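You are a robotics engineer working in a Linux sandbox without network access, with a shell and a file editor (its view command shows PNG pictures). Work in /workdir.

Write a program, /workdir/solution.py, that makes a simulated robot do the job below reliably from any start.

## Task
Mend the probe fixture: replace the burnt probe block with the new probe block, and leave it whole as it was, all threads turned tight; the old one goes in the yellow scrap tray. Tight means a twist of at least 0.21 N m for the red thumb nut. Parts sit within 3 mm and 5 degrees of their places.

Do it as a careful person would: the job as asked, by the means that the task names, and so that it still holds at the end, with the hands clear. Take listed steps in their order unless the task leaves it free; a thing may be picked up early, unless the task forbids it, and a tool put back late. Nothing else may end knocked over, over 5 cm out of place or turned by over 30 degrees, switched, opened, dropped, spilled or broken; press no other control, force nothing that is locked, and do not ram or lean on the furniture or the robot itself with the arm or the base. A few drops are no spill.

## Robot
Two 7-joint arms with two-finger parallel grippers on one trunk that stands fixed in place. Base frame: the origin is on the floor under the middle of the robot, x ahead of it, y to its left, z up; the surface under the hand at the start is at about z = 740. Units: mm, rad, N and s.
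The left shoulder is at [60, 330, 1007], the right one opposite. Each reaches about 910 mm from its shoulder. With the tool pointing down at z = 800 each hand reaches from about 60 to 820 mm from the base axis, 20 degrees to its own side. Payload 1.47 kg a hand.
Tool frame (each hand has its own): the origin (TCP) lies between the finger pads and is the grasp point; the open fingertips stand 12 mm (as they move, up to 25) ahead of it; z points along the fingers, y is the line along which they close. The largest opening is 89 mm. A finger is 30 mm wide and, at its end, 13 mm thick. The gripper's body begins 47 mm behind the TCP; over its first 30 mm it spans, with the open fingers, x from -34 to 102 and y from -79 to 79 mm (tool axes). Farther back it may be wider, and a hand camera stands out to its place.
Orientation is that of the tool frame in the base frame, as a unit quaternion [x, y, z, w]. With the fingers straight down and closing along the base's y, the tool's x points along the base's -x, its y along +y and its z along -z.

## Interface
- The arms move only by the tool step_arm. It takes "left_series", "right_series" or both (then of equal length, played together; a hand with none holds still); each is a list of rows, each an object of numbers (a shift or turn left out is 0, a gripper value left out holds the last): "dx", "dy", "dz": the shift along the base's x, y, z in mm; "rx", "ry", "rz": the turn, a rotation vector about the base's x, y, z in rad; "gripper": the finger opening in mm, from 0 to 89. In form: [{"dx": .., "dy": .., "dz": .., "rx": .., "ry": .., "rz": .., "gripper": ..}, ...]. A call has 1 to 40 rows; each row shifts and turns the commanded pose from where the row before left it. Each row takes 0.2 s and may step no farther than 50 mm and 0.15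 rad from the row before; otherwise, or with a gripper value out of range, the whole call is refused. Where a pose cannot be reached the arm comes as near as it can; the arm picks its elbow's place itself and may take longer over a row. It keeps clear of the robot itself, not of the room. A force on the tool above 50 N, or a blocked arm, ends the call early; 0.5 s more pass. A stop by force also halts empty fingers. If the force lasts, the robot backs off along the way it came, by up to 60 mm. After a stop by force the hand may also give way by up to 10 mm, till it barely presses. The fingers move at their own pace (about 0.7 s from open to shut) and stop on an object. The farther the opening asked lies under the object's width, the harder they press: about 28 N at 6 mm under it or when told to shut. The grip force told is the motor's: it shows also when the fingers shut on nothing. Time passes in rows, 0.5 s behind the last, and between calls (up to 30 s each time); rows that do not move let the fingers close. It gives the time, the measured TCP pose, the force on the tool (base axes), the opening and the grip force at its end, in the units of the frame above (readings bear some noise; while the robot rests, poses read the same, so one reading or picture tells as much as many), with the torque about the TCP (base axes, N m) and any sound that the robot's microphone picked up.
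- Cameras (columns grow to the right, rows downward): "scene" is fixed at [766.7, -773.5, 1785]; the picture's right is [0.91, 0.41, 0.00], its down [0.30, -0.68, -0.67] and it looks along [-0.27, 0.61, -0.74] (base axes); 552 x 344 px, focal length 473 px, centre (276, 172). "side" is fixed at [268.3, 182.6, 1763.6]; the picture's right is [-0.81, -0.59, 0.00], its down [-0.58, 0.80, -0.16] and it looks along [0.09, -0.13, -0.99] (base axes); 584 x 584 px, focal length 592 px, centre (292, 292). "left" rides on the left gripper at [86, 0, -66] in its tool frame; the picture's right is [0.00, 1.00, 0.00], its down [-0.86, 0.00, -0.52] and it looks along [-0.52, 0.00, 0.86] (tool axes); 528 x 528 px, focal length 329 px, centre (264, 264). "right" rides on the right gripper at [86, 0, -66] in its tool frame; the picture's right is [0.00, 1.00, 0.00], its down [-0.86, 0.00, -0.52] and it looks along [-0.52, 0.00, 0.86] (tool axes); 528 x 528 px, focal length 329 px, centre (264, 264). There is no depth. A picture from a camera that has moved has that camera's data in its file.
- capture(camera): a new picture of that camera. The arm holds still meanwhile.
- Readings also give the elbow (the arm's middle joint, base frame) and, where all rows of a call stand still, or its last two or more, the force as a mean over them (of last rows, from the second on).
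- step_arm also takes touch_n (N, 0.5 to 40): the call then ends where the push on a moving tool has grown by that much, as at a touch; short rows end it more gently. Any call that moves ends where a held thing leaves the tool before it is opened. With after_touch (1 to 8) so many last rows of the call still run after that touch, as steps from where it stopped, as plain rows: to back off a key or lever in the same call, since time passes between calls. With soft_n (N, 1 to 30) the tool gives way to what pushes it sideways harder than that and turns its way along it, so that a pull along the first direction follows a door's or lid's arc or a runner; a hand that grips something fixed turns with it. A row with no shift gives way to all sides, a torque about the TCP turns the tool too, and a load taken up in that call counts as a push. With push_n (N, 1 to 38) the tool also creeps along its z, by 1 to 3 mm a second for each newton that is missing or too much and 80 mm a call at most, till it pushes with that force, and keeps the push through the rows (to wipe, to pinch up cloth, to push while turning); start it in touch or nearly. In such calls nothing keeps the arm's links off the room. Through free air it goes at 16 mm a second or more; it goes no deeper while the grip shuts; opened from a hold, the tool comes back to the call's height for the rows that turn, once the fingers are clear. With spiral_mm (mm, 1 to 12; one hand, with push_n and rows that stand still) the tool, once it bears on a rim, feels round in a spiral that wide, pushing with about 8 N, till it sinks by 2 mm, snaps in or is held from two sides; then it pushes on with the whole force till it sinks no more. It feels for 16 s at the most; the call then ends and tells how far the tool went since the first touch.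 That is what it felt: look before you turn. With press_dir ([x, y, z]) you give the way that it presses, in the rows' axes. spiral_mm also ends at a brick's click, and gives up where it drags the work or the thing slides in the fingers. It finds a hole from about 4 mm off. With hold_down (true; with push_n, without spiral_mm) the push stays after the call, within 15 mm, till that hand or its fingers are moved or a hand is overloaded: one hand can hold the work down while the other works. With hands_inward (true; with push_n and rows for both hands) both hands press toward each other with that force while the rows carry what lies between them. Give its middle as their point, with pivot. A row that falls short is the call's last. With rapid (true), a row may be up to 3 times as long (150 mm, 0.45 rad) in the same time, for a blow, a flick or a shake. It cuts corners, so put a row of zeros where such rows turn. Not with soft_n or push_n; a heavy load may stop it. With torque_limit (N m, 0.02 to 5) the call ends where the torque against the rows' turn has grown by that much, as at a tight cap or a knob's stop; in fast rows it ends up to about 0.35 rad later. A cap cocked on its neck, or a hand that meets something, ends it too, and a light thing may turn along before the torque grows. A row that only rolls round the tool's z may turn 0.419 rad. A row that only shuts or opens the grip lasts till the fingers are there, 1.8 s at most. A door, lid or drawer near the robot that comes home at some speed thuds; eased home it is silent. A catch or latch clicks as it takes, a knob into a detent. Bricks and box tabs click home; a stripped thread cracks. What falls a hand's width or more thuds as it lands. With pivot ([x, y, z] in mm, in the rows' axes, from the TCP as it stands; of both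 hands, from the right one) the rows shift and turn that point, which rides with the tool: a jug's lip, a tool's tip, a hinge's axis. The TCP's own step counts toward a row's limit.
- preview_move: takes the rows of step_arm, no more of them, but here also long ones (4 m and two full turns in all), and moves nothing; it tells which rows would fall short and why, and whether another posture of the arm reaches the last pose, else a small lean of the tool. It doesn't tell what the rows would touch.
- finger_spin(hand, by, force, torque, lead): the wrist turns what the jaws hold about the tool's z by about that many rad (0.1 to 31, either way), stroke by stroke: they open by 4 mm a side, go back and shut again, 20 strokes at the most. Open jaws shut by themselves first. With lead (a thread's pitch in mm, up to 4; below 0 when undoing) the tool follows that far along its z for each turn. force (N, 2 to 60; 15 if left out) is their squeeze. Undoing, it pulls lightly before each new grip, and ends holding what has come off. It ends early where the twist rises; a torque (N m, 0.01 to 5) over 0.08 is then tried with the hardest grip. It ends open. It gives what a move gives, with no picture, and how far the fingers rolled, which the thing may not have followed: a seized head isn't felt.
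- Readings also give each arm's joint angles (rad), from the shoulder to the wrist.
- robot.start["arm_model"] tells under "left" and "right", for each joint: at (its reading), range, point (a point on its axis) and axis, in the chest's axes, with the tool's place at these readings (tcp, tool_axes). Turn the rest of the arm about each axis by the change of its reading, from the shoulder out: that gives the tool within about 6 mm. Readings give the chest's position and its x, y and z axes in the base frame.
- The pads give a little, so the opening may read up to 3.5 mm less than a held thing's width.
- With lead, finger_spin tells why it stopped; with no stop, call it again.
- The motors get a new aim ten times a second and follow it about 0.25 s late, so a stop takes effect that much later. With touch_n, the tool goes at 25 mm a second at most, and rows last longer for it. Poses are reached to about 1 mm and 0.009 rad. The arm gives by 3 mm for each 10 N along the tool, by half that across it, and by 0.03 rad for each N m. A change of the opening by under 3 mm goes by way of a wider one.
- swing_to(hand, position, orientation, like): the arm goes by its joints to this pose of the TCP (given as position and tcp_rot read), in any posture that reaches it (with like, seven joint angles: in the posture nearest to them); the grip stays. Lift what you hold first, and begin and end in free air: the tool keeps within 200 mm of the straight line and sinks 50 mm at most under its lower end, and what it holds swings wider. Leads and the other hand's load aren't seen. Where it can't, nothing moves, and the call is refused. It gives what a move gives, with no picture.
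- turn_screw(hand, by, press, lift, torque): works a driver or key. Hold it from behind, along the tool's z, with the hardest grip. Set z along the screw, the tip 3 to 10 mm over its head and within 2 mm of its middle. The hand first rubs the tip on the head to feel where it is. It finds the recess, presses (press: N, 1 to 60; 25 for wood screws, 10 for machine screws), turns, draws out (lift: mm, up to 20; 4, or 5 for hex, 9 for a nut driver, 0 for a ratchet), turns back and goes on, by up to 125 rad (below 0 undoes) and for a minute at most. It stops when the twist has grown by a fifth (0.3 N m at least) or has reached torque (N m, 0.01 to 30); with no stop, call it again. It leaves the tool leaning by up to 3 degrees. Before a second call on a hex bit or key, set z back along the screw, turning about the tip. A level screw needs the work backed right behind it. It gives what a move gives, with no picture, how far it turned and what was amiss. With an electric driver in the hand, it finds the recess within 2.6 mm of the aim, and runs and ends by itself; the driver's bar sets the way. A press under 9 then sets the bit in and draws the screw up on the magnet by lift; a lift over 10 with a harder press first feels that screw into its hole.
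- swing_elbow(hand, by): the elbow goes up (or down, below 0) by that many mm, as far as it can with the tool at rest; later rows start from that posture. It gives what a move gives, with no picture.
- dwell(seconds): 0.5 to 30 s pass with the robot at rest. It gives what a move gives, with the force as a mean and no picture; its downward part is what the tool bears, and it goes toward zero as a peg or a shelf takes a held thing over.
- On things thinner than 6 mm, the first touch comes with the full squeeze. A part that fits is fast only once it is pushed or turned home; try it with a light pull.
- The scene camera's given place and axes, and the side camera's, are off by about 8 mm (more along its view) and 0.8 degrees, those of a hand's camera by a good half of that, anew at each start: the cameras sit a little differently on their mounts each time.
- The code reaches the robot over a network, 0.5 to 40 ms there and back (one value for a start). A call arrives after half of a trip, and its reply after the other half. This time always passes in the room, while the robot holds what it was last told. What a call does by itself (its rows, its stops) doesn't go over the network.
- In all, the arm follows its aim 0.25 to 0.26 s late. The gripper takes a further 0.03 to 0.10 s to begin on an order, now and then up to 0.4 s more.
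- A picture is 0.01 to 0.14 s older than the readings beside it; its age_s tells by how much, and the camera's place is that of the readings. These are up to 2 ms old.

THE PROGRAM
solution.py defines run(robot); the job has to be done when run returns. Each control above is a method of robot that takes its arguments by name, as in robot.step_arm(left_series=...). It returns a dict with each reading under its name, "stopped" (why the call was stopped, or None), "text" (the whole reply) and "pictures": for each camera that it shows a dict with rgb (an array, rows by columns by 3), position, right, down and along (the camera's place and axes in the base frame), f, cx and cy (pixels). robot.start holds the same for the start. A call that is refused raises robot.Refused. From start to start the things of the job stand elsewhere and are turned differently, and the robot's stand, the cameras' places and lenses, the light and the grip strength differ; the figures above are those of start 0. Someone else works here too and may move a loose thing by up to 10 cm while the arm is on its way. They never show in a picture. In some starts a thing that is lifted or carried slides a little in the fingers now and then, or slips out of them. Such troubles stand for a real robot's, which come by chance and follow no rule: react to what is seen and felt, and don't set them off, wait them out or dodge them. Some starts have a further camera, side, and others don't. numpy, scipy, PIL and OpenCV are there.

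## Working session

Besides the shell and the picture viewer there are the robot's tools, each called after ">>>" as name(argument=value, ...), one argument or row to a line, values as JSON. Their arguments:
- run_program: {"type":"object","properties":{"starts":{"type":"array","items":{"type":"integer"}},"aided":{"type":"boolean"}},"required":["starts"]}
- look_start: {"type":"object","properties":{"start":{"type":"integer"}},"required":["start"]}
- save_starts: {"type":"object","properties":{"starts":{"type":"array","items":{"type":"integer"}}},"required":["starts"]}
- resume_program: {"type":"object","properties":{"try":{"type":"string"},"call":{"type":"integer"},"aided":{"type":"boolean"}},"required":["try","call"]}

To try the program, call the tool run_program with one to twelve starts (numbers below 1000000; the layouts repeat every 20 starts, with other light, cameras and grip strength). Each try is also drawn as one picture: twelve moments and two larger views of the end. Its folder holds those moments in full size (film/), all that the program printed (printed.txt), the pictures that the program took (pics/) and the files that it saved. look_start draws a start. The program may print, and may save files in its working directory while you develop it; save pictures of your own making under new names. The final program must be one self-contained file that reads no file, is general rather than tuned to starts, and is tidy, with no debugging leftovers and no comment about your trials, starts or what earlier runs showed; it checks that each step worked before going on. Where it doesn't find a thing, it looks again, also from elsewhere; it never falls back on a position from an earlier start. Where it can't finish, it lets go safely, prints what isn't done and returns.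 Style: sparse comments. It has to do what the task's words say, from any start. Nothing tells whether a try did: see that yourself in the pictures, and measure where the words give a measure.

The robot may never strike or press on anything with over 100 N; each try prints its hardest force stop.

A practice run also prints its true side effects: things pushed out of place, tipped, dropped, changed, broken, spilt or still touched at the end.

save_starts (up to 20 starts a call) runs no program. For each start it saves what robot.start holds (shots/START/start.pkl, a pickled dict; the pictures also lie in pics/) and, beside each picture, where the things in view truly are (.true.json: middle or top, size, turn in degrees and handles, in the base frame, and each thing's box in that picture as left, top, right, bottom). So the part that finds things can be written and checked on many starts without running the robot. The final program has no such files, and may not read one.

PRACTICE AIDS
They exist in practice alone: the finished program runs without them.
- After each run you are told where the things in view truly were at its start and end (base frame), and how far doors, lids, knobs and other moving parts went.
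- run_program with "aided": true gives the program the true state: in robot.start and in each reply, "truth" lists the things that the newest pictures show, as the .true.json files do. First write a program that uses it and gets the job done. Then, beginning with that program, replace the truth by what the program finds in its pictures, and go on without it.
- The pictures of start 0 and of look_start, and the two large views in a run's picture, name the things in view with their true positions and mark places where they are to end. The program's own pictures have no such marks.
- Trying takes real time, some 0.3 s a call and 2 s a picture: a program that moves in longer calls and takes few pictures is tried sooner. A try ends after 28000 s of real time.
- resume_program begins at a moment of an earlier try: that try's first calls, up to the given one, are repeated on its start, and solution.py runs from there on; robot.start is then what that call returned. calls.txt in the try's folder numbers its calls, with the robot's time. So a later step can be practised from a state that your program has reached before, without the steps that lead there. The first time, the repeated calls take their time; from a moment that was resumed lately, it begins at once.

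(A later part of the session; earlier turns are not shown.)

```bash
cd /workdir && cat dev/task.py
```

```text
# Moving

class Trouble(Exception):
    """A step did not work."""


class Arm:
    def __init__(self, robot, name, readings):
        self.robot, self.name, self.readings = robot, name, readings
        self.side = 1 if name == "right" else -1
        self.shoulder = np.add(robot.start["arm_model"][name]["point"][0], readings["chest position"])[:2]
        self.camera = Camera(robot.start["pictures"][name])
        self.first_view = View(robot.start["pictures"][name], self.camera)
        self.load = None
        self.sync()

    def read(self, what):
        return self.readings[f"{self.name}_{what}"]

    def call(self, control, **arguments):
        reply = getattr(self.robot, control)(**arguments)
        self.readings.update(reply)
        return reply

    def look(self):
        self.call("dwell", seconds=0.5)
        return View(self.call("capture", camera=self.name)["pictures"][self.name], self.camera)

    @property
    def pose(self):
        pose = frame(self.read("position"))
        pose[:3, :3] = Rotation.from_quat(self.read("tcp_rot")).as_matrix() @ FLIP
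        return pose

    def yaw_for(self, position, wrist):
        x, y = np.array(position[:2]) - self.shoulder
        return np.arctan2(y, x) - self.side * (wrist + PI)

    def wrist_for(self, pose):
        position, yaw, _ = split(pose)
        return wrap(self.side * (self.yaw_for(position, 0) - yaw))

    def upright(self, position, wrist):
        return frame(position, self.yaw_for(position, wrist))

    def unwound(self, pose, wrist=0.0):
        """Position, lean and the yaw that keeps the wrist within half a turn of this angle."""
        position, _, lean = split(pose)
        return np.r_[position, self.yaw_for(position, wrist + wrap(self.wrist_for(pose) - wrist)), lean]

    @staticmethod
    def wound(state):
        return frame(state[:3], state[3], state[4:])

    @property
    def aim(self):
        return self.wound(self.state)

    def sync(self):
        self.state = self.unwound(self.pose, self.read("joint angles")[6])

    def move(self, *targets, step=40.0, rest=0, **options):
        """Go through poses and finger openings. True if a touch or torque limit ended it."""
        rows, state = [], self.state
        for target in targets:
            if np.isscalar(target):
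                rows.append({"gripper": float(target)})
                continue
            change = self.unwound(target) - state
            rolls = norm(change[:3]) + 1000 * (norm(change[4:]) + norm(state[4:])) < 1e-3
            turns = (abs(change[3]) + norm(change[4:])) / (0.4 if rolls else 0.14)
            count = int(np.ceil(max(norm(change[:3]) / step, turns) - 1e-6))
            for _ in range(count):
                before, state = self.wound(state), state + change / count
                after = self.wound(state)
                turn = Rotation.from_matrix(after[:3, :3] @ before[:3, :3].T).as_rotvec()
                values = np.round(np.r_[change[:3] / count, turn], 6).tolist()
                rows.append(dict(zip(("dx", "dy", "dz", "rx", "ry", "rz"), values)))
        rows += [{"dx": 0.0}] * rest
        for first in range(0, len(rows), 40):
            stopped = self.call("step_arm", **{self.name + "_series": rows[first:first + 40]}, **options)["stopped"]
            if stopped:
                self.sync()
                if "asked" in stopped or "spiral_mm" in options:
                    return True
                raise Trouble(stopped)
        self.state = state
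        if "push_n" in options:
            self.sync()
        elif norm(self.pose[:3, 3] - state[:3]) > 10:
            self.sync()
            raise Trouble(f"the {self.name} hand fell short of its place")
        return False

    def settle(self, pose, **options):
        self.move(pose, **options)
        for _ in range(3):
            error = inv(pose) @ self.pose
            if np.abs(error[:3, 3]).max() < 0.4 and abs(error[1, 0]) < 0.005 and tilt(error) < 0.008:
                break
            self.state += 0.7 * (self.unwound(self.pose) - self.state)
            self.move(pose)

    def swing(self, pose):
        """Go through free air, ending with the elbow over the line from shoulder to hand, where it needs least room."""
        position, orientation = pose[:3, 3], Rotation.from_matrix(pose[:3, :3] @ FLIP).as_quat()
        posture = np.array([self.side * self.yaw_for(position, -PI), 0, 0, 2, 0, 1.3, self.wrist_for(pose)])
        try:
            stopped = self.call("swing_to", hand=self.name, position=position.tolist(),
                                orientation=orientation.tolist(), like=posture.tolist())["stopped"]
        except self.robot.Refused:
            print("swing refused")  # DBG
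            return self.move(pose)
        self.sync()
        if stopped:
            raise Trouble(stopped)


# The job

class Part:
    def __init__(self, name, shape, grasp_height=0.0, pose=None):
        self.name, self.shape, self.grasp_height, self.pose = name, shape, grasp_height, pose
        self.model = [(shape, frame())]
        self.solids = [shape, PINS] if shape is BLOCK else [shape]
        self.width = self.breadth = 2 * shape.half[1]
        self.held = None

    @property
    def open(self):
        return opening_for(self.width)

    @property
    def shut(self):
        return self.width - 8

    def off(self, goal):
        """Distance and angle from a pose; the turn of a round part does not count."""
        error = inv(goal) @ self.pose
        return norm(error[:3, 3]), max(tilt(error), 0 if self.shape.round else abs(split(error)[1]))


LEVEL = [6, 6, 0.4, 0.004, 0.004, 0.15]
ANYHOW = [8, 8, 8, 0.3, 0.3, 0.3]
UNMOVED = [0.3, 0.3, 0.3, 0.004, 0.004, 0.004]
SLID = [4, 0.3, 3, 0.004, 0.15, 0.004]
MOUNT = [4, 4, 6, 0.012, 0.012, 0.012]
TRIES = 8
REACH = 690
STROKE = 2.2
PITCH = 1.0
RISE = PITCH * STROKE / PI
THREAD = 6.4
TIGHT = (0.38, 0.33, 0.3, 0.28, 0.27, 0.26, 0.25, 0.25, 0.24, 0.24)


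def fingertips(opening):
    return np.interp(opening, (0, 20, 44, 56, 70, 89), (24.4, 25.2, 23.8, 22.0, 18.6, 12.2))


def opening_for(width):
    return width + (16 if width > 30 else 11)


def hand_points(opening):
    tip, side = -fingertips(opening), opening / 2
    finger = [(x, side + y, tip + z) for x in (-15, -7, 0, 7, 15) for y, z in ((1, 0), (7, 0), (13, 0), (22, 25))]
    body = [(x, y, 47) for x, y in ((34, 0), (34, 45), (20, 79), (-20, 79), (-34, 45), (-70, 20), (-104, 20))]
    return np.vstack([np.array(finger + body), np.array(finger + body) * [1, -1, 1]])


class Job:
    def __init__(self, robot):
        readings = dict(robot.start)
        self.left, self.right = Arm(robot, "left", readings), Arm(robot, "right", readings)
        self.table, self.fixture = 740.0, None
        self.nuts = [Part("thumb nut", NUT, 30.0) for _ in NUT_SEATS]
        self.plate = Part("guard plate", PLATE, 24.0)
        self.old, self.new = Part("burnt block", BLOCK, 35.5), Part("new block", BLOCK, 35.5)
        self.tray = Part("scrap tray", TRAY)
        self.parts = self.nuts + [self.plate, self.old, self.new]
        self.obstacles = []
        self.overviews = [self.left.first_view]

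    def log(self, *words):  # DBG
        show = lambda w: ("[%.1f %.1f %.1f y%.1f t%.1f]" % (*w[:3, 3], np.degrees(split(w)[1]), np.degrees(tilt(w))) if np.shape(w) == (4, 4) else "%.2f" % w if isinstance(w, float) else w)  # DBG
        print("%.0f" % self.left.readings["time_s"], *map(show, words), file=open("log.txt", "a"))  # DBG
        if words[0] == "TROUBLE": print("%.0f" % self.left.readings["time_s"], str(words[1])[:70])  # DBG

    def steps(self):
        left, persist = self.left, self.persist
        return [("find the fixture", self.find_fixture),
                ("find the new block", lambda: self.find(left, self.new, apply(self.fixture, (190, -30, 0)))),
                ("take off the first nut", lambda: persist(left, self.nuts[0], self.take_nut_off)),
                ("take off the second nut", lambda: persist(left, self.nuts[1], self.take_nut_off)),
                ("take off the guard plate", lambda: persist(left, self.plate, self.lay_aside)),
                ("put the burnt block in the scrap tray", self.scrap_old_block),
                ("fit the new block", lambda: persist(left, self.new, self.bring, self.fixture, 8)),
                ("refit the guard plate", lambda: persist(left, self.plate, self.bring, self.fixture @ PLATE_SEAT, 22)),
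                ("screw the first nut tight", lambda: persist(left, self.nuts[0], self.put_nut_on)),
                ("screw the second nut tight", lambda: persist(left, self.nuts[1], self.put_nut_on))]

    def persist(self, arm, part, action, *arguments):
        """Do something with a part, and look for the part anew whenever it gets away."""
        for attempt in range(TRIES):
            try:
                if attempt:
                    self.recover(arm, part)
                return action(arm, part, *arguments)
            except Trouble:
                self.log("TROUBLE", __import__("sys").exc_info()[1])  # DBG
                if attempt == TRIES - 1:
                    raise

    def recover(self, arm, part):
        arm.call("dwell", seconds=0.5)
        if self.still_holds(arm):
            arm.move(raised(arm.aim, 4), step=2)
        else:
            arm.move(max(part.open, arm.read("opening")))
            arm.move(raised(arm.aim, 30), step=10)
            self.find(arm, part)

    # What is known of the bench

    def ground(self, points, skip=None, margin=0.0):
        """The height of the highest known thing under each point."""
        solids = [(shape, self.fixture @ seat) for shape, seat in FIXED] + self.obstacles
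        solids += [(shape, part.pose) for part in self.parts if part is not skip and part.pose is not None
                   for shape in part.solids]
        if self.tray.pose is not None:
            solids += [(shape, self.tray.pose @ seat) for shape, seat in TRAY_WALLS]
        height = np.full(points.shape[:-1], self.table)
        for shape, pose in solids:
            top = apply(pose, shape.vertices)[:, 2].max()
            height = np.where(shape.covers(pose, points, margin), np.maximum(height, top), height)
        return height

    def seen_free(self, points):
        """Points in front of bare table in one of the overviews."""
        free = np.zeros(points.shape[:-1], bool)
        for view in self.overviews:
            pixels = view.project(points)
            free |= view.shows(pixels) & (pick(view.bare_table(), pixels) > 0)
        return free

    def hand_cost(self, arm, hand, part, width=None):
        points = apply(hand, hand_points(opening_for(width or part.width)))
        clash, near = (max(0.0, (self.ground(points, part, margin) + 1 - points[:, 2]).max()) for margin in (1.5, 6))
        high = (points[:, 2] > hand[2, 3] + 30) & (self.ground(points, part) == self.table)
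        unknown = (high & ~self.seen_free(points)).sum() if arm is self.left else 0
        wrist, far = abs(arm.wrist_for(hand)), max(0.0, norm(hand[:2, 3] - arm.shoulder) - REACH)
        outward = max(0.0, hand[0, 2], -arm.side * hand[1, 2])
        return (5 * clash + min(near, 4) + 0.15 * unknown + far + 10 * outward ** 2
                + 0.2 * wrist + 3 * max(0.0, wrist - 2.2) + 100 * max(0.0, wrist - 2.65))

    # Finding things

    def travel(self, arm, pose, opening=None):
        """Move the hand over everything on the bench."""
        up, over = (raised(end, max(0.0, self.table + 145 - end[2, 3])) for end in (arm.aim, pose))
        arm.move(up, *([] if opening is None else [opening]))
        arm.swing(over)
        if over[2, 3] > pose[2, 3]:
            arm.move(pose)

    def park(self, arm):
        middle = -100 if self.fixture is None else self.fixture[1, 3]
        place = (330, min(middle - 400, -460)) if arm is self.right else (490, middle + 350)
        self.travel(arm, arm.upright((*place, self.table + 300), -1.8))

    def look_around(self, arm, place):
        other = (self.left if arm is self.right else self.right).pose[1, 3]
        y = min(place[1], other - 310) if arm is self.right else np.clip(place[1], other + 310, other + 780)
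        offset = np.array([place[0], y]) - arm.shoulder
        position = np.r_[arm.shoulder + offset * np.clip(norm(offset), 420, 590) / norm(offset), self.table + 305]
        wrists = np.array([-2.1, 0.0, 2.1]) * (1 if arm.wrist_for(arm.aim) < 0 else -1)
        views = []
        for wrist in wrists:
            self.travel(arm, arm.upright(position, wrist), None if arm.load or views else 89)
            views.append(arm.look())
            if arm.load:
                views[-1].hide(arm.load.solids, arm.pose @ arm.load.held)
        if arm is self.left and not arm.load:
            self.overviews = self.overviews[:4] + views
        return views

    def find_fixture(self):
        arm = self.left
        self.park(self.right)
        views = [arm.first_view, self.right.first_view]
        for place in ((450, 0), (520, 200), (420, -150), None):
            guesses = search(ASSEMBLY, views, grid((500, 0, self.table + FIXTURE_HEIGHT), 400, 8), 2)
            fits = [fit(ASSEMBLY, guess, views, [10, 10, 15, 0.001, 0.001, 0.1], 15) for guess in guesses]
            pose, support = best(fits)
            self.log("coarse", pose, support)  # DBG
            if support > 0.33 and self.calibrate(pose):
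                return
            if place:
                views = self.look_around(arm, place)
        raise Trouble("the fixture was not seen")

    def survey(self, arm, pose):
        views = []
        for wrist, (x, y) in ((-2.2, (0, 55)), (-0.9, (-40, -50)), (0.6, (10, -55)), (2.1, (-40, 50))):
            self.travel(arm, arm.upright(pose[:3, 3] + [0, 0, 150], wrist) @ frame((x, -arm.side * y, 0)))
            views.append(arm.look())
        return views

    def calibrate(self, pose):
        """Measure the fixture and the left camera's mount together, from all sides and by a touch."""
        arm = self.left
        self.table = pose[2, 3] - FIXTURE_HEIGHT
        views = self.survey(arm, pose)
        arm.camera.mount = np.zeros(6)
        for reach in (15, 6):
            pose, support = fit(ASSEMBLY, pose, views, [10, 10, 10, 1e-4, 1e-4, 0.1], reach, MOUNT)
        pose = toward_red(pose, RED_MARK, views)
        self.log("calibrated", pose, support, np.round(arm.camera.mount * [1, 1, 1, 100, 100, 100], 1))  # DBG
        if pose is None or support < 0.6:
            return False
        head = apply(pose @ NUT_SEATS[0], (0, 0, NUT.height + fingertips(0)))
        above = arm.upright(head + [0, 0, 22], STROKE)
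        self.travel(arm, above, 0)
        if not arm.move(raised(above, -44), step=2, touch_n=3):
            return False
        shift = arm.pose[2, 3] - head[2]
        arm.move(raised(arm.aim, 15), 89)
        pose = raised(pose, shift)
        self.table = pose[2, 3] - FIXTURE_HEIGHT
        for turn in (PI, 0):
            arm.move(pose @ frame((0, 0, 90), turn))
< truncated lines 335-482 >
...      """Keep the load's pose up to date; a load that is gone is dropped from the books."""
        part = arm.load
        if part:
            part.pose = arm.pose @ part.held
            if arm.read("opening") < part.width - 5.5:
                arm.load = None
        return arm.load is not None

    def check_hold(self, arm, part):
        if not self.still_holds(arm):
            raise Trouble(f"the {part.name} slipped")

    def measure_hold(self, arm, part):
        view = arm.look()
        pose, support = self.match(part, arm.pose @ part.held, view, UNMOVED, 1.5)
        self.log("  in hand", inv(arm.pose) @ pose, support, arm.read("opening"), arm.read("gripper_force"))  # DBG
        for change in ([0, 0, 0, 0, 0, 0], [0, 0, -4, 0, 0.2, 0], [0, 0, -4, 0, -0.2, 0]):
            if support < 0.75:
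                slid, better = self.match(part, nudged(arm.pose @ part.held, change), view, SLID, 8)
                self.log("  slid?", inv(arm.pose) @ slid, better)  # DBG
                if better > support + 0.1:
                    pose, support = slid, better
        if support > 0.4:
            part.held = inv(arm.pose) @ pose
        view.hide(part.solids, arm.pose @ part.held)
        return view

    def route(self, arm, part, goal):
        """Poses that lead a part on or off the fixture lengthwise, on the side away from the loose nuts."""
        leaves, arrives = (SLAB.covers(self.fixture, pose[:3, 3]) for pose in (part.pose, goal))
        if part.shape.round or leaves == arrives:
            return []
        inner, outer = (inv(self.fixture) @ pose for pose in ((part.pose, goal) if leaves else (goal, part.pose)))
        end = np.sign(apply(inv(self.fixture), (*arm.shoulder, 0))[0])
        points = [(inner[0, 3], 52), (175 * end, 52)] + [(175 * end, outer[1, 3])] * int(outer[0, 3] * end < 175)
        if part is self.plate:
            points = [(35 * end, 12), (55 * end, 0)] * int(norm(inner[:2, 3]) < 10 and part.width == part.breadth)
        poses = [self.fixture @ frame((x, y, 0), PI * np.round(split(inner)[1] / PI)) for x, y in points]
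        return poses if leaves else poses[::-1]

    def carry(self, arm, part, goal, height):
        """Lift the load and take it to this height over its goal, just clear of what lies between."""
        path = [arm.state]
        for pose in self.route(arm, part, goal) + [goal]:
            start, end = path[-1], arm.unwound(raised(self.hand_for(arm, part, pose), height))
            way = end - start
            stride = 40 if norm(way[:2]) < 40 else 11
            count = int(max(norm(way[:2]) / stride, abs(way[3]) / 0.12, norm(way[4:]) / 0.1)) + 1
            path += [start + way * i / count for i in range(1, count + 1)]
        path, index = np.array(path), np.arange(len(path))
        for state in path:
            points = apply(arm.wound(state), np.vstack([apply(part.held, part.shape.base), hand_points(part.width)]))
            state[2] += (np.maximum(self.ground(points, part, 8), self.table + 30) + 9 - points[:, 2]).max()
        path[[0, -1], 2] = np.maximum(path[[0, -1], 2], (arm.state[2], end[2]))
        path[:, 2] = (path[:, 2] - 10 * np.abs(index - index[:, None])).max(1)
        if arm.move(arm.wound(path[0]), step=5, touch_n=15):
            raise Trouble(f"the {part.name} is stuck")
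        for first in range(1, len(path), 12):
            self.check_hold(arm, part)
            if first > 1 and abs(arm.read("joint angles")[2]) > 0.7:
                arm.move(raised(arm.aim, 25))
                arm.swing(arm.aim)
            arm.move(*map(arm.wound, path[first:first + 12]), step=45)
        self.check_hold(arm, part)

    def hand_for(self, arm, part, goal):
        if not part.shape.round:
            return goal @ inv(part.held)
        hands = [goal @ frame(yaw=turn) @ inv(part.held) for turn in np.arange(12) * PI / 6]
        return min(hands, key=lambda hand: self.hand_cost(arm, hand, part)
                   + 0.5 * abs(arm.wrist_for(hand) - arm.wrist_for(arm.aim)))

    def put(self, arm, part, goal, entry):
        """Lower the load to its goal and let go. entry: how far it must slide into or onto something."""
        self.carry(arm, part, goal, entry + 9)
        view = self.measure_hold(arm, part)
        if part is self.old:
            self.check_tray(arm, view)
        hand = self.hand_for(arm, part, goal)
        if arm.aim[2, 3] > hand[2, 3] + entry + 20 and arm.move(raised(hand, entry + 8), step=4, touch_n=6):
            raise Trouble(f"something is in the way of the {part.name}")
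        if entry:
            arm.settle(raised(hand, entry + 4), step=8)
        else:
            arm.move(raised(hand, 4), step=8)
        arm.move(raised(arm.aim, -entry - 9), step=1.5, touch_n=4)

        def gap():
            self.check_hold(arm, part)
            self.log("  gap", float(part.pose[2, 3] - goal[2, 3]), np.round(arm.pose[:2, 3] - hand[:2, 3], 1), arm.read("ft_force"))  # DBG
            return part.pose[2, 3] - goal[2, 3]

        if entry and gap() > 3:
            arm.move(rest=16, push_n=7, soft_n=1.5)
        if entry and gap() > 3:
            arm.move(rest=2, push_n=8, spiral_mm=3.5)
            self.log("  spiral", self.left.readings["text"].split("\n")[-1:])  # DBG
        if gap() > (3 if entry else 9):
            raise Trouble(f"the {part.name} did not go down into its place")
        self.let_go(arm, part.open)
        part.pose = goal

    def let_go(self, arm, opening):
        arm.load = None
        arm.move(opening)
        arm.move(arm.aim @ frame((0, 0, 22)), step=8)
        arm.move(raised(arm.aim, 30))

    def bring(self, arm, part, goal, entry=0):
        if not arm.load:
            self.take(arm, part, goal)
        if entry and part.width < part.breadth:
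            self.lay_aside(arm, part)
            raise Trouble(f"the {part.name} needed a better grip")
        self.put(arm, part, goal, entry)
        seen = self.track(part, arm.look(), [3, 3, 1.5, 0.02, 0.02, 0.05])
        distance, angle = part.off(goal)
        if not seen or distance > (3 if entry else 8) or angle > (0.07 if entry else 0.2):
            raise Trouble(f"the {part.name} is not in its place")
        part.pose = frame((*part.pose[:2, 3], goal[2, 3]), split(part.pose)[1])

    def lay_aside(self, arm, part):
        if not arm.load:
            self.take(arm, part, self.free_spot(arm, part))
        spot = self.free_spot(arm, part)
        try:
            (self.bring if part.width > PLATE.height else self.tip_over)(arm, part, spot)
        except Trouble:
            if self.still_holds(arm):
                self.obstacles.append((PINS, spot))
            raise

    def tip_over(self, arm, part, spot):
        """Stand a plate that is held on edge at a slant, so that it sinks flat as the fingers draw back."""
        side = np.sign(inv(part.held)[1, 3])
        lower_edge = frame((0, -side * part.breadth / 2, 0))
        self.put(arm, part, spot @ lower_edge @ frame(lean=(side * 1.1, 0, 0)) @ inv(lower_edge), 0)
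        self.find(arm, part)

    def free_spot(self, arm, part):
        """Bare table near the fixture, well away from the edge and from other things."""
        spots = grid(apply(self.fixture, (280, 0, -FIXTURE_HEIGHT)), 140, 20)
        reach = norm(spots[:, :2] - arm.shoulder, axis=1)
        spots = spots[(reach > 360) & (reach < 620)]
        options = []
        for turn in (0, PI / 2, -PI / 2, PI):
            pose = frame(yaw=split(self.fixture)[1] + turn)
            cost = norm(spots - self.fixture[:3, 3], axis=1) + 30 * abs(turn)
            for margin, weight in ((-10, 5000), (25, 5000), (45, 2000), (70, 500), (100, 250)):
                points = spots[:, None] + apply(pose, part.shape.ring(margin, 0, 48))
                cost += weight * (~self.seen_free(points) | (self.ground(points, part, 5) > self.table)).mean(1)
            pose = frame(spots[cost.argmin()]) @ pose
            strain = self.hand_cost(arm, raised(pose @ inv(part.held), 150), part) if arm.load else 0
            options.append((cost.min() + 50 * strain, pose))
        _, pose = min(options, key=lambda option: option[0])
        self.log("spot", pose, float(_))  # DBG
        return pose

    # The nuts

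    def seat_of(self, nut):
        return self.fixture @ NUT_SEATS[self.nuts.index(nut)]

    def on_stud(self, arm, nut):
        return not arm.load and nut.off(self.seat_of(nut))[0] < THREAD + 3

    def nut_hand(self, arm, nut, height, wrist):
        return arm.upright(apply(self.seat_of(nut), (0, 0, nut.grasp_height + height)), wrist)

    def reach_round(self, arm, nut, wrist):
        """Lower the open fingers round a nut on its stud; gives its height over the plate."""
        height = np.clip(nut.pose[2, 3] - self.seat_of(nut)[2, 3], 0, THREAD)
        self.travel(arm, self.nut_hand(arm, nut, height + 22, wrist), nut.open)
        arm.settle(self.nut_hand(arm, nut, height + 19, wrist))
        if arm.move(self.nut_hand(arm, nut, height, wrist), step=4, touch_n=6):
            raise Trouble("the fingers did not get round a nut")
        return height

    def regrip(self, arm, nut, height, wrist):
        arm.move(nut.open, *(self.nut_hand(arm, nut, height, turn) for turn in (arm.wrist_for(arm.aim), wrist)))

    def pulls_free(self, arm):
        height = arm.pose[2, 3]
        arm.move(raised(arm.aim, 3.5), rest=2)
        self.log("  pull", arm.read("ft_force")[2], arm.pose[2, 3] - height, arm.read("opening"))  # DBG
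        return arm.read("ft_force")[2] > -3 and arm.pose[2, 3] > height + 1.5

    def hold_nut(self, arm, nut):
        nut.pose = raised(arm.pose, -nut.grasp_height)
        self.note_hold(arm, nut, frame((0, 0, nut.grasp_height)))
        self.measure_hold(arm, nut)

    def take_nut_off(self, arm, nut):
        if self.on_stud(arm, nut):
            self.unscrew(arm, nut)
        self.bring(arm, nut, self.seat_of(nut) @ frame((0, -52, -32)))

    def unscrew(self, arm, nut):
        height = self.reach_round(arm, nut, -STROKE)
        for _ in range(20):
            arm.move(nut.shut, self.nut_hand(arm, nut, height, STROKE))
            if self.pulls_free(arm):
                return self.hold_nut(arm, nut)
            height = min(height + RISE, THREAD)
            self.regrip(arm, nut, height, -STROKE)
        raise Trouble("a nut would not come off")

    def put_nut_on(self, arm, nut):
        seat = self.seat_of(nut)
        if not self.on_stud(arm, nut):
            self.bring(arm, nut, raised(seat, THREAD), 6)
        self.screw_down(arm, nut)
        self.tighten(arm, nut)
        arm.move(raised(arm.aim, 25), step=8)
        self.travel(arm, self.nut_hand(arm, nut, 40, -0.8), 60)
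        nut.pose = seat
        if not self.track(nut, arm.look(), [0.3, 0.3, 4, 0.004, 0.004, 0.01]) or nut.off(seat)[0] > 1.6:
            raise Trouble("a nut is not down on the plate")

    def screw_down(self, arm, nut):
        height = self.reach_round(arm, nut, STROKE)
        for _ in range(4):
            arm.move(nut.shut)
            arm.move(self.nut_hand(arm, nut, height, -STROKE), push_n=5)
            if not self.pulls_free(arm):
                break
            arm.move(raised(arm.aim, -3.5))
            self.regrip(arm, nut, height, STROKE)
        else:
            arm.move(nut.shut)
            self.hold_nut(arm, nut)
            raise Trouble("a nut would not take the thread")
        arm.move(raised(arm.aim, -3.5))
        for _ in range(14):
            height = max(height - RISE, 0.0)
            self.regrip(arm, nut, height, STROKE)
            arm.move(nut.shut)
            if arm.move(self.nut_hand(arm, nut, height, -STROKE), torque_limit=0.12):
                self.log("  torque stop at stroke", _ + 1, height)  # DBG
                return

    def tighten(self, arm, nut):
        """Turn until the twist has twice reached what was asked, asking less where the fingers slip."""
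        reached = 0
        for torque in TIGHT:
            self.regrip(arm, nut, 0.8, 1.0)
            reply = arm.call("finger_spin", hand=arm.name, by=2.0, force=25, lead=PITCH, torque=torque)
            arm.sync()
            reached += "rose to the torque" in reply["text"]
            self.log("  spin", torque, reached, arm.read("opening"), reply["text"].split("1.0]]")[-1].replace("\n", "|")[:200])  # DBG
            if reached == 2:
                return arm.move(nut.open)
        raise Trouble("a nut would not turn tight")

    # The burnt block

    def scrap_old_block(self):
        arm = self.right
        self.park(self.left)
        views = self.survey(arm, self.fixture) + [arm.first_view]
        for reach in (15, 5):
            _, support = fit(ASSEMBLY[:1], self.fixture, views, [1, 1, 0.3, 1e-4, 1e-4, 0.002], reach, MOUNT)
        self.log("right camera", _, support, np.round(arm.camera.mount * [1, 1, 1, 100, 100, 100], 1))  # DBG
        beside = apply(self.fixture, (-260, 0, 0))
        if not self.recognise(self.tray, views, beside, 200):
            self.find(arm, self.tray, beside)
        self.persist(arm, self.old, self.put_in_tray)
        self.park(arm)

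    def check_tray(self, arm, view):
        known = self.tray.pose
        if not self.track(self.tray, view):
            self.find(arm, self.tray)
        if self.tray.off(known)[0] > 10:
            raise Trouble("the tray has moved")

    def put_in_tray(self, arm, part):
        corners = apply(inv(self.tray.pose) @ part.pose, part.shape.vertices)
        if not arm.load and (np.abs(corners[:, :2]) < TRAY.half).all() and tilt(part.pose) < 0.15:
            return
        pose = frame((*self.tray.pose[:2, 3], self.table + 4), split(self.tray.pose)[1])
        self.bring(arm, part, pose if pose[:2, 0] @ part.pose[:2, 0] > 0 else pose @ frame(yaw=PI))

    def withdraw(self, arm):
        """Set down whatever the fingers still hold and take the hand out of the way."""
        if arm.read("gripper_force") > 5 and arm.read("opening") > PLATE.height - 4:
            arm.move(raised(arm.aim, self.table + 20 - arm.aim[2, 3]), step=2, touch_n=4)
            self.let_go(arm, min(arm.read("opening") + 14, 89))
        self.park(arm)


def run(robot):
    job = Job(robot)
    steps = job.steps()
    for done, (name, step) in enumerate(steps):
        try:
            job.log("==", name, "elbows", job.left.read("elbow")[2], job.right.read("elbow")[2])  # DBG
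            step()
        except (Trouble, robot.Refused) as trouble:
            print(f"Could not {name}: {trouble}.")
            print("Not done: " + "; ".join(name for name, _ in steps[done:]) + ".")
            break
    else:
        print("The new block is fitted, both nuts are tight and the burnt block is in the scrap tray.")
    for arm in (job.right, job.left):
        try:
            job.withdraw(arm)
        except (Trouble, robot.Refused) as trouble:
            print(f"The {arm.name} hand could not withdraw: {trouble}.")
```

```bash
cd /workdir && sed -n 330,486p dev/task.py
```

```text
        arm.move(raised(arm.aim, 15), 89)
        pose = raised(pose, shift)
        self.table = pose[2, 3] - FIXTURE_HEIGHT
        for turn in (PI, 0):
            arm.move(pose @ frame((0, 0, 90), turn))
            views.append(arm.look())
        for reach in (8, 3):
            pose, support = fit(ASSEMBLY, pose, [*views, arm.first_view], [5, 5, 0.01, 1e-4, 1e-4, 0.05], reach, MOUNT)
        self.log("touched", shift, pose, support, np.round(arm.camera.mount * [1, 1, 1, 100, 100, 100], 1))  # DBG
        self.fixture = self.old.pose = pose
        self.plate.pose = pose @ PLATE_SEAT
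        for nut, seat in zip(self.nuts, NUT_SEATS):
            nut.pose = pose @ seat
        return support > 0.6

    def oriented(self, part, pose, views):
        """Of the poses with the same outline, the one that agrees with the red end or the last known turn."""
        if part.shape is BLOCK:
            red = toward_red(pose, RED_STRIPE, views)
            return pose if red is None and part is self.old else red
        if part is self.plate:
            # A plate that has rolled off the block onto its edge has its top turned away from the block.
            away = pose[:2, 3] - self.fixture[:2, 3]
            if pose[2, 2] * norm(away) + 0.3 * pose[:2, 2] @ away < 0:
                pose = pose @ frame((0, 0, PLATE.height), lean=(PI, 0, 0))
        if part.pose is not None and pose[:2, 0] @ part.pose[:2, 0] < 0:
            return pose @ frame(yaw=PI)
        return pose

    def find(self, arm, part, place=None):
        place = part.pose[:3, 3] if place is None else place
        for shift in ((0, 0), (-90, 110), (90, 110), (-90, -110), (90, -110), (0, 260)):
            centre = np.r_[place[:2] + shift, 0]
            if self.recognise(part, self.look_around(arm, centre), centre, 300):
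                return
        raise Trouble(f"the {part.name} was not found")

    def recognise(self, part, views, centre, radius):
        spots = grid(centre, radius, 5 if part.shape.round else 7)
        spots[:, 2] = self.table if part is self.tray else self.ground(spots, part)
        others = [other.pose[:3, 3] for other in self.parts
                  if other is not part and other.shape is part.shape and other.pose is not None]
        guesses = search(part.model, views, spots, 5) + [self.fixture] * (part.shape is BLOCK)
        if part is self.plate:
            guesses += [guess @ EDGE_SEAT for guess in search(ON_EDGE, views, spots, 2)]
        results = []
        for guess in guesses:
            if guess is self.fixture:
                pose, support = fit(IN_POCKET, guess, views, UNMOVED, 1.5)
            else:
                pose, support = fit(part.model, guess, views, np.add(LEVEL, [4, 4, 2, 0, 0, 0.1]), 12)
            if support < 0.8 and part is not self.tray:
                pose, support = best([(pose, support), fit(part.model, guess, views, ANYHOW, 14)])
            lowest = apply(pose, part.shape.vertices)[:, 2].min()
            stands = self.table - 6 < lowest < self.ground(apply(pose, part.shape.base), part, 5).max() + 6
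            top = apply(pose, part.shape.ring(-4, part.shape.height))
            coloured = sum(view.votes(part.shape.colour, top).sum() for view in views) > 0
            apart = all(norm(pose[:3, 3] - other) > 20 for other in others)
            self.log("  candidate", part.name, guess, pose, support, stands, [int(view.votes(part.shape.colour, top).sum()) for view in views])  # DBG
            if support > 0.62 and stands and coloured and apart:
                results.append((self.oriented(part, pose, views), support))
        results = [(pose, support) for pose, support in results if pose is not None]
        if results:
            part.pose = best(results)[0]
            self.log("found", part.name, part.pose)  # DBG
        return bool(results)

    def match(self, part, pose, view, spread, reach):
        models = [part.model]
        if part.shape is BLOCK:
            models = [IN_POCKET if part.off(self.fixture)[0] < 4 else part.model, IN_SHADE]
        return best(fit(model, pose, [view], spread, reach) for model in models)

    def track(self, part, view, spread=LEVEL):
        """Update the pose of a part that lies near where it is thought to be."""
        pose, support = self.match(part, part.pose, view, UNMOVED, 1.5)
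        if support < 0.75:
            moved, better = self.match(part, part.pose, view, spread, 8)
            pose = moved if better > support + 0.1 else pose
        pose, support = self.match(part, pose, view, spread, 1.5)
        self.log("  track", part.name, pose, support)  # DBG
        if support > 0.45:
            part.pose = pose
        return support > 0.45

    # Handling things

    def best_grasp(self, arm, part, goal):
        """The hand's pose in the part's frame, and the width gripped, that leave most room here and at the goal."""
        turns, shifts = (np.arange(12) * PI / 6, [0, 5, 9]) if part.shape.round else ([0, PI], [0, 12, -12, 24, -24])
        holds = [(frame((0, 0, part.grasp_height)), part.breadth)]
        if part is self.plate:
            holds += [(frame((0, side * (part.breadth - RIM) / 2, 27)), RIM) for side in (-1, 1)]
            holds += [(frame((0, side * 40, 5), lean=(-side * PI / 2, 0, 0)), PLATE.height) for side in (-1, 1)]
        options = []
        for turn, shift, (hold, width), lift in product(turns, shifts, holds, (0, 3)):
            pinch = width < part.breadth
            grasp = hold @ frame((shift, 0, lift), turn)
            cost = self.hand_cost(arm, part.pose @ grasp, part, width) + lift + abs(shift) * (2 if pinch else 1 / 6)
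            if not part.shape.round:
                cost += self.hand_cost(arm, raised(goal @ grasp, 150 * pinch), part, width)
            options.append((cost + 10 * pinch + 100 * (tilt(part.pose @ grasp) > 1), grasp, width))
        cost, grasp, width = min(options, key=lambda option: option[0])
        self.log("  grasp", part.name, grasp, float(cost), float(arm.wrist_for(part.pose @ grasp)))  # DBG
        if cost > 50:
            raise Trouble(f"the {part.name} lies where it cannot be gripped")
        return grasp, width

    def draw_near(self, arm, part):
        """With the hand leaning out, hook a part that lies too far off and slide it closer."""
        offset = part.pose[:2, 3] - arm.shoulder
        out = offset / norm(offset)
        beyond = ((apply(part.pose, part.shape.vertices)[:, :2] - arm.shoulder) @ out).max() + 22
        position = np.r_[arm.shoulder + beyond * out, part.pose[2, 3] + 33]
        hook = frame(position, arm.yaw_for(position, 0), (0.6 * out[1], -0.6 * out[0], 0))
        self.travel(arm, raised(hook, 50), 10)
        if not arm.move(hook, step=4, touch_n=5):
            arm.move(frame((*out * (REACH - 50 - norm(offset)), 0)) @ hook, step=4, touch_n=8)
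        arm.move(frame((*out * 6, 10)) @ arm.aim, step=4)

    def take(self, arm, part, goal):
        if norm(part.pose[:2, 3] - arm.shoulder) > REACH:
            self.draw_near(arm, part)
            raise Trouble(f"the {part.name} was out of reach")
        grasp, part.width = self.best_grasp(arm, part, goal)
        hand = part.pose @ grasp
        self.travel(arm, hand @ frame((0, 0, 55)), part.open)
        if not self.track(part, arm.look()) or norm((part.pose @ grasp - hand)[:3, 3]) > 15:
            raise Trouble(f"the {part.name} was not where it had been")
        hand = part.pose @ grasp
        arm.settle(hand @ frame((0, 0, part.solids[-1].height + 30 - part.grasp_height)))
        if arm.move(hand, step=4, touch_n=6):
            arm.move(arm.aim @ frame((0, 0, 1.5)))
        seen = self.track(part, arm.look())
        if not seen or (np.abs(inv(arm.aim) @ part.pose @ grasp)[:3, 3] > (6, 4, 3.5)).any():
            arm.move(arm.aim @ frame((0, 0, 40)), step=15)
            raise Trouble(f"the fingers did not get round the {part.name}")
        arm.move(part.shut, rest=1)
        self.note_hold(arm, part, grasp)
        if part.shape.round and abs(part.held[0, 3]) > 3:
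            # Gripped off centre because something is close: draw it out from under that before lifting.
            arm.move(arm.aim @ frame((-part.held[0, 3], 0, 0)), step=3)

    def note_hold(self, arm, part, grasp):
        if abs(arm.read("opening") - part.width + 1) > 3.5:
            raise Trouble(f"the fingers did not close on the {part.name}")
        shift, _, lean = split(inv(arm.pose) @ part.pose @ grasp)
        part.held, arm.load = frame(shift * [1, 0, 1], 0, lean * [0, 1, 0]) @ inv(grasp), part
        part.pose = arm.pose @ part.held
        self.log("  holds", part.name, part.held, arm.read("opening"), arm.read("gripper_force"))  # DBG

    def still_holds(self, arm):
        """Keep the load's pose up to date; a load that is gone is dropped from the books."""
        part = arm.load
        if part:
            part.pose = arm.pose @ part.held
            if arm.read("opening") < part.width - 5.5:
```

```bash
cd /workdir && cat dev/vision.py
```

```text
"""Mend the probe fixture: swap the burnt probe block for the new one."""
from itertools import product

import cv2
import numpy as np
from scipy.spatial.transform import Rotation

PI = np.pi
FLIP = np.diag([-1.0, 1.0, -1.0])  # tool axes to hand axes, whose z is up when the fingers point down
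inv = np.linalg.inv
norm = np.linalg.norm


# Geometry: poses are 4 x 4 matrices in the base frame.

def frame(position=(0, 0, 0), yaw=0.0, lean=(0, 0, 0)):
    pose = np.eye(4)
    c, s = np.cos(yaw), np.sin(yaw)
    pose[:3, :3] = cv2.Rodrigues(np.array(lean, float))[0] @ [[c, -s, 0], [s, c, 0], [0, 0, 1]]
    pose[:3, 3] = position
    return pose


def split(pose):
    """Position, yaw and lean, as frame takes them."""
    axis = np.array([-pose[1, 2], pose[0, 2], 0.0])
    lean = axis * tilt(pose) / max(norm(axis), 1e-9)
    level = frame(lean=-lean) @ pose
    return pose[:3, 3].copy(), np.arctan2(level[1, 0], level[0, 0]), lean


def tilt(pose):
    return np.arctan2(norm(pose[:2, 2]), pose[2, 2])


def nudged(pose, change):
    return pose @ frame(change[:3], lean=change[3:6])


def raised(pose, height):
    return frame((0, 0, height)) @ pose


def apply(pose, points):
    return np.asarray(points, float) @ pose[:3, :3].T + pose[:3, 3]


def wrap(angle):
    return (angle + PI) % (2 * PI) - PI


class Shape:
    """A convex solid of one colour, standing on its origin, with rounded corners and bevelled edges."""

    def __init__(self, colour, length, width, height, corner=0.0, bevel=0.0, foot=None):
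        self.colour, self.half, self.height = colour, np.array([length, width]) / 2, height
        self.round = corner * 2 >= length
        rise, inset = foot or (bevel, bevel)
        levels = {(0.0, inset), (rise, 0.0), (height - bevel, 0.0), (height, bevel)}
        arc = np.linspace(0, PI / 2, 8 if self.round else 3)
        vertices = []
        for z, cut in levels:
            radius = max(corner - cut, 0.0)
            quarter = self.half - cut - radius + radius * np.c_[np.cos(arc), np.sin(arc)]
            vertices += [(x * i, y * j, z) for x, y in quarter for i in (-1, 1) for j in (-1, 1)]
        self.vertices = np.unique(np.round(vertices, 3), axis=0)
        xs, ys = (np.linspace(-half, half, int(half / 6) + 2) for half in self.half)
        self.base = np.array([(x, y, 0) for x in xs for y in ys]) * (0.75 if self.round else 1)

    def ring(self, margin=0.0, z=0.0, count=24):
        angle = np.arange(count) * 2 * PI / count
        unit = np.c_[np.cos(angle), np.sin(angle)]
        if not self.round:
            unit /= np.abs(unit).max(1, keepdims=True)
        return np.c_[unit * (self.half + margin), np.full(count, z)]

    def covers(self, pose, points, margin=0.0):
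        """Which points lie over or under the solid."""
        hull = cv2.convexHull(apply(pose, self.vertices)[:, :2].astype(np.float32))[:, 0]
        along = np.roll(hull, -1, 0) - hull
        normal = np.c_[along[:, 1], -along[:, 0]] / (norm(along, axis=1)[:, None] + 1e-9)
        return (points[..., :2] @ normal.T - (hull * normal).sum(1)).max(-1) <= margin


SLAB = Shape("brown", 216, 146, 5, bevel=0.4)
PLATE = Shape("green", 176, 56, 10)
NUT = Shape("red", 27.7, 27.7, 19.1, corner=13.85, foot=(7.6, 6))
BLOCK = Shape("beige", 90, 44, 22, corner=1.0, bevel=0.7)
TRAY = Shape("yellow", 156, 126, 30, corner=7, bevel=2, foot=(3, 3))
PINS = Shape(None, 62, 26, 36)
RIM = 13
ON_EDGE, EDGE_SEAT = [(Shape("green", 176, 10, 56), frame())], frame((0, 5, 28), lean=(PI / 2, 0, 0))
# The foot of a block may be hidden by its pocket, or shaded up to the lower edge of the red band.
IN_POCKET, IN_SHADE = ([(Shape("beige", 90, 44, 22 - z, corner=1.0, bevel=0.7), frame((0, 0, z)))] for z in (7, 12))
TRAY_WALLS = [(Shape(None, 160, 130, 4), frame())]
TRAY_WALLS += [(Shape(None, 8, 130, 28), frame((x, 0, 0))) for x in (-76, 76)]
TRAY_WALLS += [(Shape(None, 160, 8, 28), frame((0, y, 0))) for y in (-61, 61)]

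# The fixture's frame lies in the middle of its top, with x toward the red mark.
FIXTURE_HEIGHT = 50
SLAB_SEAT = frame((0, 0, -SLAB.height))
PLATE_SEAT = frame((0, 0, 22))
NUT_SEATS = [frame((72, 0, 32)), frame((-72, 0, 32))]
ASSEMBLY = [(SLAB, SLAB_SEAT), (PLATE, PLATE_SEAT)] + [(NUT, seat) for seat in NUT_SEATS]
FIXED = [(Shape(None, 226, 156, FIXTURE_HEIGHT), frame((0, 0, -FIXTURE_HEIGHT))),
         (Shape(None, 280, 30, 10), frame((0, 0, -FIXTURE_HEIGHT))), (Shape(None, 100, 52, 8), frame())]
FIXED += [(Shape(None, 8, 8, 44), frame((x, 0, 0))) for x in (-72, 72)]
RED_MARK = [(x, y, 0) for x in (38, 44) for y in (36, 42, 48)]
RED_STRIPE = [(41, y, 22) for y in range(-16, 17, 4)]


# Seeing

class Camera:
    def __init__(self, picture):
        rgb = picture["rgb"][::3, ::3].reshape(-1, 3).astype(np.float32)
        high, low = rgb.max(1), rgb.min(1)
        grey = np.median(rgb[(high > 60) & (high - low < 0.25 * high)], 0)
        self.balance = grey.mean() / grey
        self.mount = np.zeros(6)


class View:
    def __init__(self, picture, camera):
        self.camera, self.f = camera, picture["f"]
        self.centre = np.array([picture["cx"], picture["cy"]]) - 0.5
        self.nominal = frame(picture["position"])
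        u, _, v = np.linalg.svd(np.c_[picture["right"], picture["down"], picture["along"]])
        self.nominal[:3, :3] = u @ v
        self.rgb = (picture["rgb"] * camera.balance / 255).astype(np.float32)
        self.size = np.array(self.rgb.shape[1::-1])
        smooth = cv2.GaussianBlur(self.rgb, (0, 0), 0.7)
        hue, sat, val = cv2.split(cv2.cvtColor(smooth, cv2.COLOR_RGB2HSV))
        warm = smooth[..., 0] > 1.21 * smooth[..., 1]
        grey = (sat < 0.1) & (val > 0.22)
        self.level = np.median(val[grey]) if grey.sum() > 2000 else 0.6
        self.sat, self.val = sat, val
        dark = (val < 0.5 * self.level) & (sat * val < 0.06 * self.level) | (val < 0.22 * self.level)
        dark[:int(0.52 * self.size[1])] = False
        self.fingers = cv2.dilate(cv2.morphologyEx(dark.astype(np.uint8), cv2.MORPH_OPEN, np.ones((5, 5))),
                                  np.ones((3, 3))).astype(np.float32)
        red = ((hue < 14) | (hue > 335)) & (sat > 0.22)
        masks = {"red": red,
                 "green": (hue > 70) & (hue < 180) & (sat > 0.14),
                 "brown": (hue > 16) & (hue < 38) & (sat > 0.3),
                 "yellow": (hue > 34) & (hue < 58) & (sat > 0.55),
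                 "beige": (hue > 20) & (hue < 62) & (sat > 0.11) & (sat < 0.46) & ~warm
                 & (sat * val > 0.05 * self.level) | red}
        self.masks = {name: (mask & ~dark & (val > 0.15 * self.level)).astype(np.float32)
                      for name, mask in masks.items()}

    @property
    def pose(self):
        return nudged(self.nominal, self.camera.mount)

    def project(self, points, pose=None):
        pose = self.pose if pose is None else pose
        local = (points - pose[:3, 3]) @ pose[:3, :3]
        return local[..., :2] / np.maximum(local[..., 2:], 1.0) * self.f + self.centre

    def shows(self, pixels, border=2):
        inside = ((pixels > border) & (pixels < self.size - 1 - border)).all(-1)
        return inside & (pick(self.fingers, pixels) == 0)

    def votes(self, colour, points):
        """1 where a point has the colour, -1 where it has not, 0 where it is out of sight."""
        pixels = self.project(points)
        return (2 * pick(self.masks[colour], pixels) - 1) * self.shows(pixels)

    def edges(self, shape, pose, reach):
        """Look for the shape's outline within reach (mm) of where it would be at this pose."""
        corners = self.project(apply(pose, shape.vertices))
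        hull = cv2.convexHull(corners.astype(np.float32), returnPoints=False).ravel()
        a, b = hull, np.roll(hull, -1)
        along = corners[b] - corners[a]
        length = norm(along, axis=1)
        ends = np.cumsum(np.minimum(length, 600))
        station = np.arange(0.5, 120) * ends[-1] / 120
        side = np.searchsorted(ends, station)
        share = (1 - (ends[side] - station) / np.minimum(length[side], 600))[:, None]
        points = shape.vertices[a[side]] * (1 - share) + shape.vertices[b[side]] * share
        normal = np.c_[along[side, 1], -along[side, 0]] / length[side, None]
        pixels = self.project(apply(pose, points))
        distance = norm(pose[:3, 3] - self.pose[:3, 3])
        span = int(np.clip(reach * self.f / distance, 3, 45))
        steps = np.arange(-span - 3, span + 3.01, 0.5)
        k = np.arange(6, len(steps) - 6)

        def either_side(image):
            total = np.cumsum(sample(image, pixels, normal, np.r_[steps[0], steps]), 1)
            return (total[:, k - 1] - total[:, k - 6]) / 5, (total[:, k + 7] - total[:, k + 2]) / 5

        within, beyond = either_side(self.masks[shape.colour])
        contrast = norm(np.subtract(*either_side(self.rgb)), axis=2) / self.level
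        score = within * (0.4 * (1 - beyond) + 0.6 * contrast / (contrast + 0.08))
        best = (score - 0.15 * np.abs(steps[k]) / span).argmax(1)
        found = pixels + steps[k][best, None] * normal
        strip = sample(self.rgb, found, normal, np.arange(-3, 3.01, 0.25))
        inner, outer = strip[:, :3].mean(1, keepdims=True), strip[:, -3:].mean(1, keepdims=True)
        blend = ((strip - outer) * (inner - outer)).sum(2) / (((inner - outer) ** 2).sum(2) + 1e-9)
        found += (np.clip(blend, 0, 1).sum(1, keepdims=True) * 0.25 - 3.125) * normal
        good = (score.max(1) > 0.36) & self.shows(found + 3 * normal) & self.shows(found)
        visible = self.shows(pixels + 3 * normal) & self.shows(pixels)
        weight = np.sqrt(min(1.0, ends[-1] / 120 / 4))
        return points[good], found[good], normal[good] * weight, weight, visible.sum()

    def hide(self, shapes, pose):
        corners = self.project(apply(pose, np.vstack([shape.vertices for shape in shapes])))
        cv2.fillConvexPoly(self.fingers, cv2.convexHull(corners.astype(np.int32)), 1.0)

    def bare_table(self):
        if "table" not in self.masks:
            light = np.log(cv2.GaussianBlur(self.val, (0, 0), 1.3) + 0.02)
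            slope = np.hypot(*np.gradient(light))
            plain = ((self.sat < 0.11) & (self.val > 0.45 * self.level) & (slope < 0.022)).astype(np.uint8)
            plain = cv2.morphologyEx(plain, cv2.MORPH_OPEN, np.ones((9, 9)))
            _, labels = cv2.connectedComponents(plain, connectivity=4)
            areas = np.bincount(labels[:self.size[1] * 2 // 3].ravel(), minlength=2)
            table = (labels == 1 + areas[1:].argmax()).astype(np.uint8)
            self.masks["table"] = cv2.morphologyEx(table, cv2.MORPH_CLOSE, np.ones((11, 11))).astype(np.float32)
        return self.masks["table"]


def pick(image, pixels):
    column, row = np.moveaxis(np.clip(pixels + 0.5, 0, np.array(image.shape[1::-1]) - 1).astype(int), -1, 0)
    return image[row, column]


def sample(image, pixels, normal, steps):
    where = (pixels[:, None] + steps[:, None] * normal[:, None]).astype(np.float32)
    return cv2.remap(image, where, None, cv2.INTER_LINEAR, borderMode=cv2.BORDER_REPLICATE)


def fit(model, pose, views, spread, reach=10.0, mount_spread=None):
    """Fit the outlines of a model, a list of (shape, seat), to the views.

    spread: how far the pose may be off, in its own axes. With mount_spread the camera is calibrated too.
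    Returns the pose and the share of the visible outline that was found.
    """
    camera = views[0].camera
    mount = camera.mount.copy()
    scale = np.r_[spread, mount_spread] if mount_spread is not None else np.array(spread, float)
    x = np.zeros(len(scale))

    def misses(x, edges):
        change = x * scale
        placed = nudged(pose, change)
        eyes = {view: nudged(view.nominal, mount + change[6:]) if len(x) > 6 else view.pose for view in views}
        return np.concatenate([((view.project(apply(placed @ seat, points), eyes[view]) - found) * normal).sum(1)
                               for view, seat, (points, found, normal, _, _) in edges])

    for width in (reach, 0.7 * reach, 0.4 * reach, 0.2 * reach, 1.0, 1.0):
        placed = nudged(pose, x * scale)
        edges = [(view, seat, view.edges(shape, placed @ seat, width)) for view in views for shape, seat in model]
        for _ in range(4):
            miss = misses(x, edges)
            if len(miss) < 10:
                return pose, 0.0
            slope = np.array([(misses(x + 1e-4 * unit, edges) - miss) / 1e-4 for unit in np.eye(len(x))]).T
            trust = 1 / (1 + (miss / max(0.5, 1.5 * np.median(np.abs(miss)) * (width > 1))) ** 2)
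            x -= np.linalg.solve(slope.T * trust @ slope + np.eye(len(x)), slope.T * trust @ miss + x)
        if len(x) > 6:
            camera.mount = mount + (x * scale)[6:]
    weights = np.concatenate([np.full(len(e[0]), e[3]) for _, _, e in edges])
    hits = (np.abs(misses(x, edges)) < 1.3 * weights).sum()
    return nudged(pose, x * scale), hits / max(sum(e[4] for _, _, e in edges), 40 * len(edges))


def best(results):
    return max(results, key=lambda result: result[1], default=(None, 0.0))


def search(model, views, spots, count=4):
    """The level poses at these spots that best match the model's colours."""
    shape, seat = model[0]
    probes = apply(seat, shape.ring(-0.35 * shape.half.min(), shape.height / 2, 8)) * [0.5, 0.5, 1]
    near = sum(np.maximum(view.votes(shape.colour, spots[:, None] + probes), 0).sum(1) for view in views)
    spots = spots[np.argsort(-near)[:min(1500, (near > 0).sum())]]
    if not len(spots):
        return []
    yaws = [0.0] if shape.round else np.arange(18) * PI / 18
    scores = np.zeros((len(spots), len(yaws)))
    for i, yaw in enumerate(yaws):
        for shape, seat in model:
            for sign, margin in ((1, -5), (-1, 4 + 0.35 * shape.height)):
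                points = spots[:, None] + apply(frame(yaw=yaw) @ seat, shape.ring(margin, 0.6 * shape.height, 16))
                scores[:, i] += sign * sum(view.votes(shape.colour, points).mean(1) for view in views)
    poses = []
    while len(poses) < count and scores.max() > 0:
        spot, turn = np.unravel_index(scores.argmax(), scores.shape)
        poses.append(frame(spots[spot], yaws[turn]))
        scores[norm(spots[:, :2] - spots[spot, :2], axis=1) < 25] = 0
    return poses


def grid(centre, radius, step):
    steps = np.arange(-radius, radius + 1, step)
    return np.array(centre, float)[:3] + np.array([(x, y, 0) for x in steps for y in steps])


def toward_red(pose, points, views):
    """The pose or its half turn, whichever has these points red; None if neither has."""
    options = [pose, pose @ frame(yaw=PI)]
    reds = [sum((view.votes("red", apply(option, points)) > 0).mean() for view in views) for option in options]
    return options[int(np.argmax(reds))] if abs(reds[0] - reds[1]) > 0.3 else None
```

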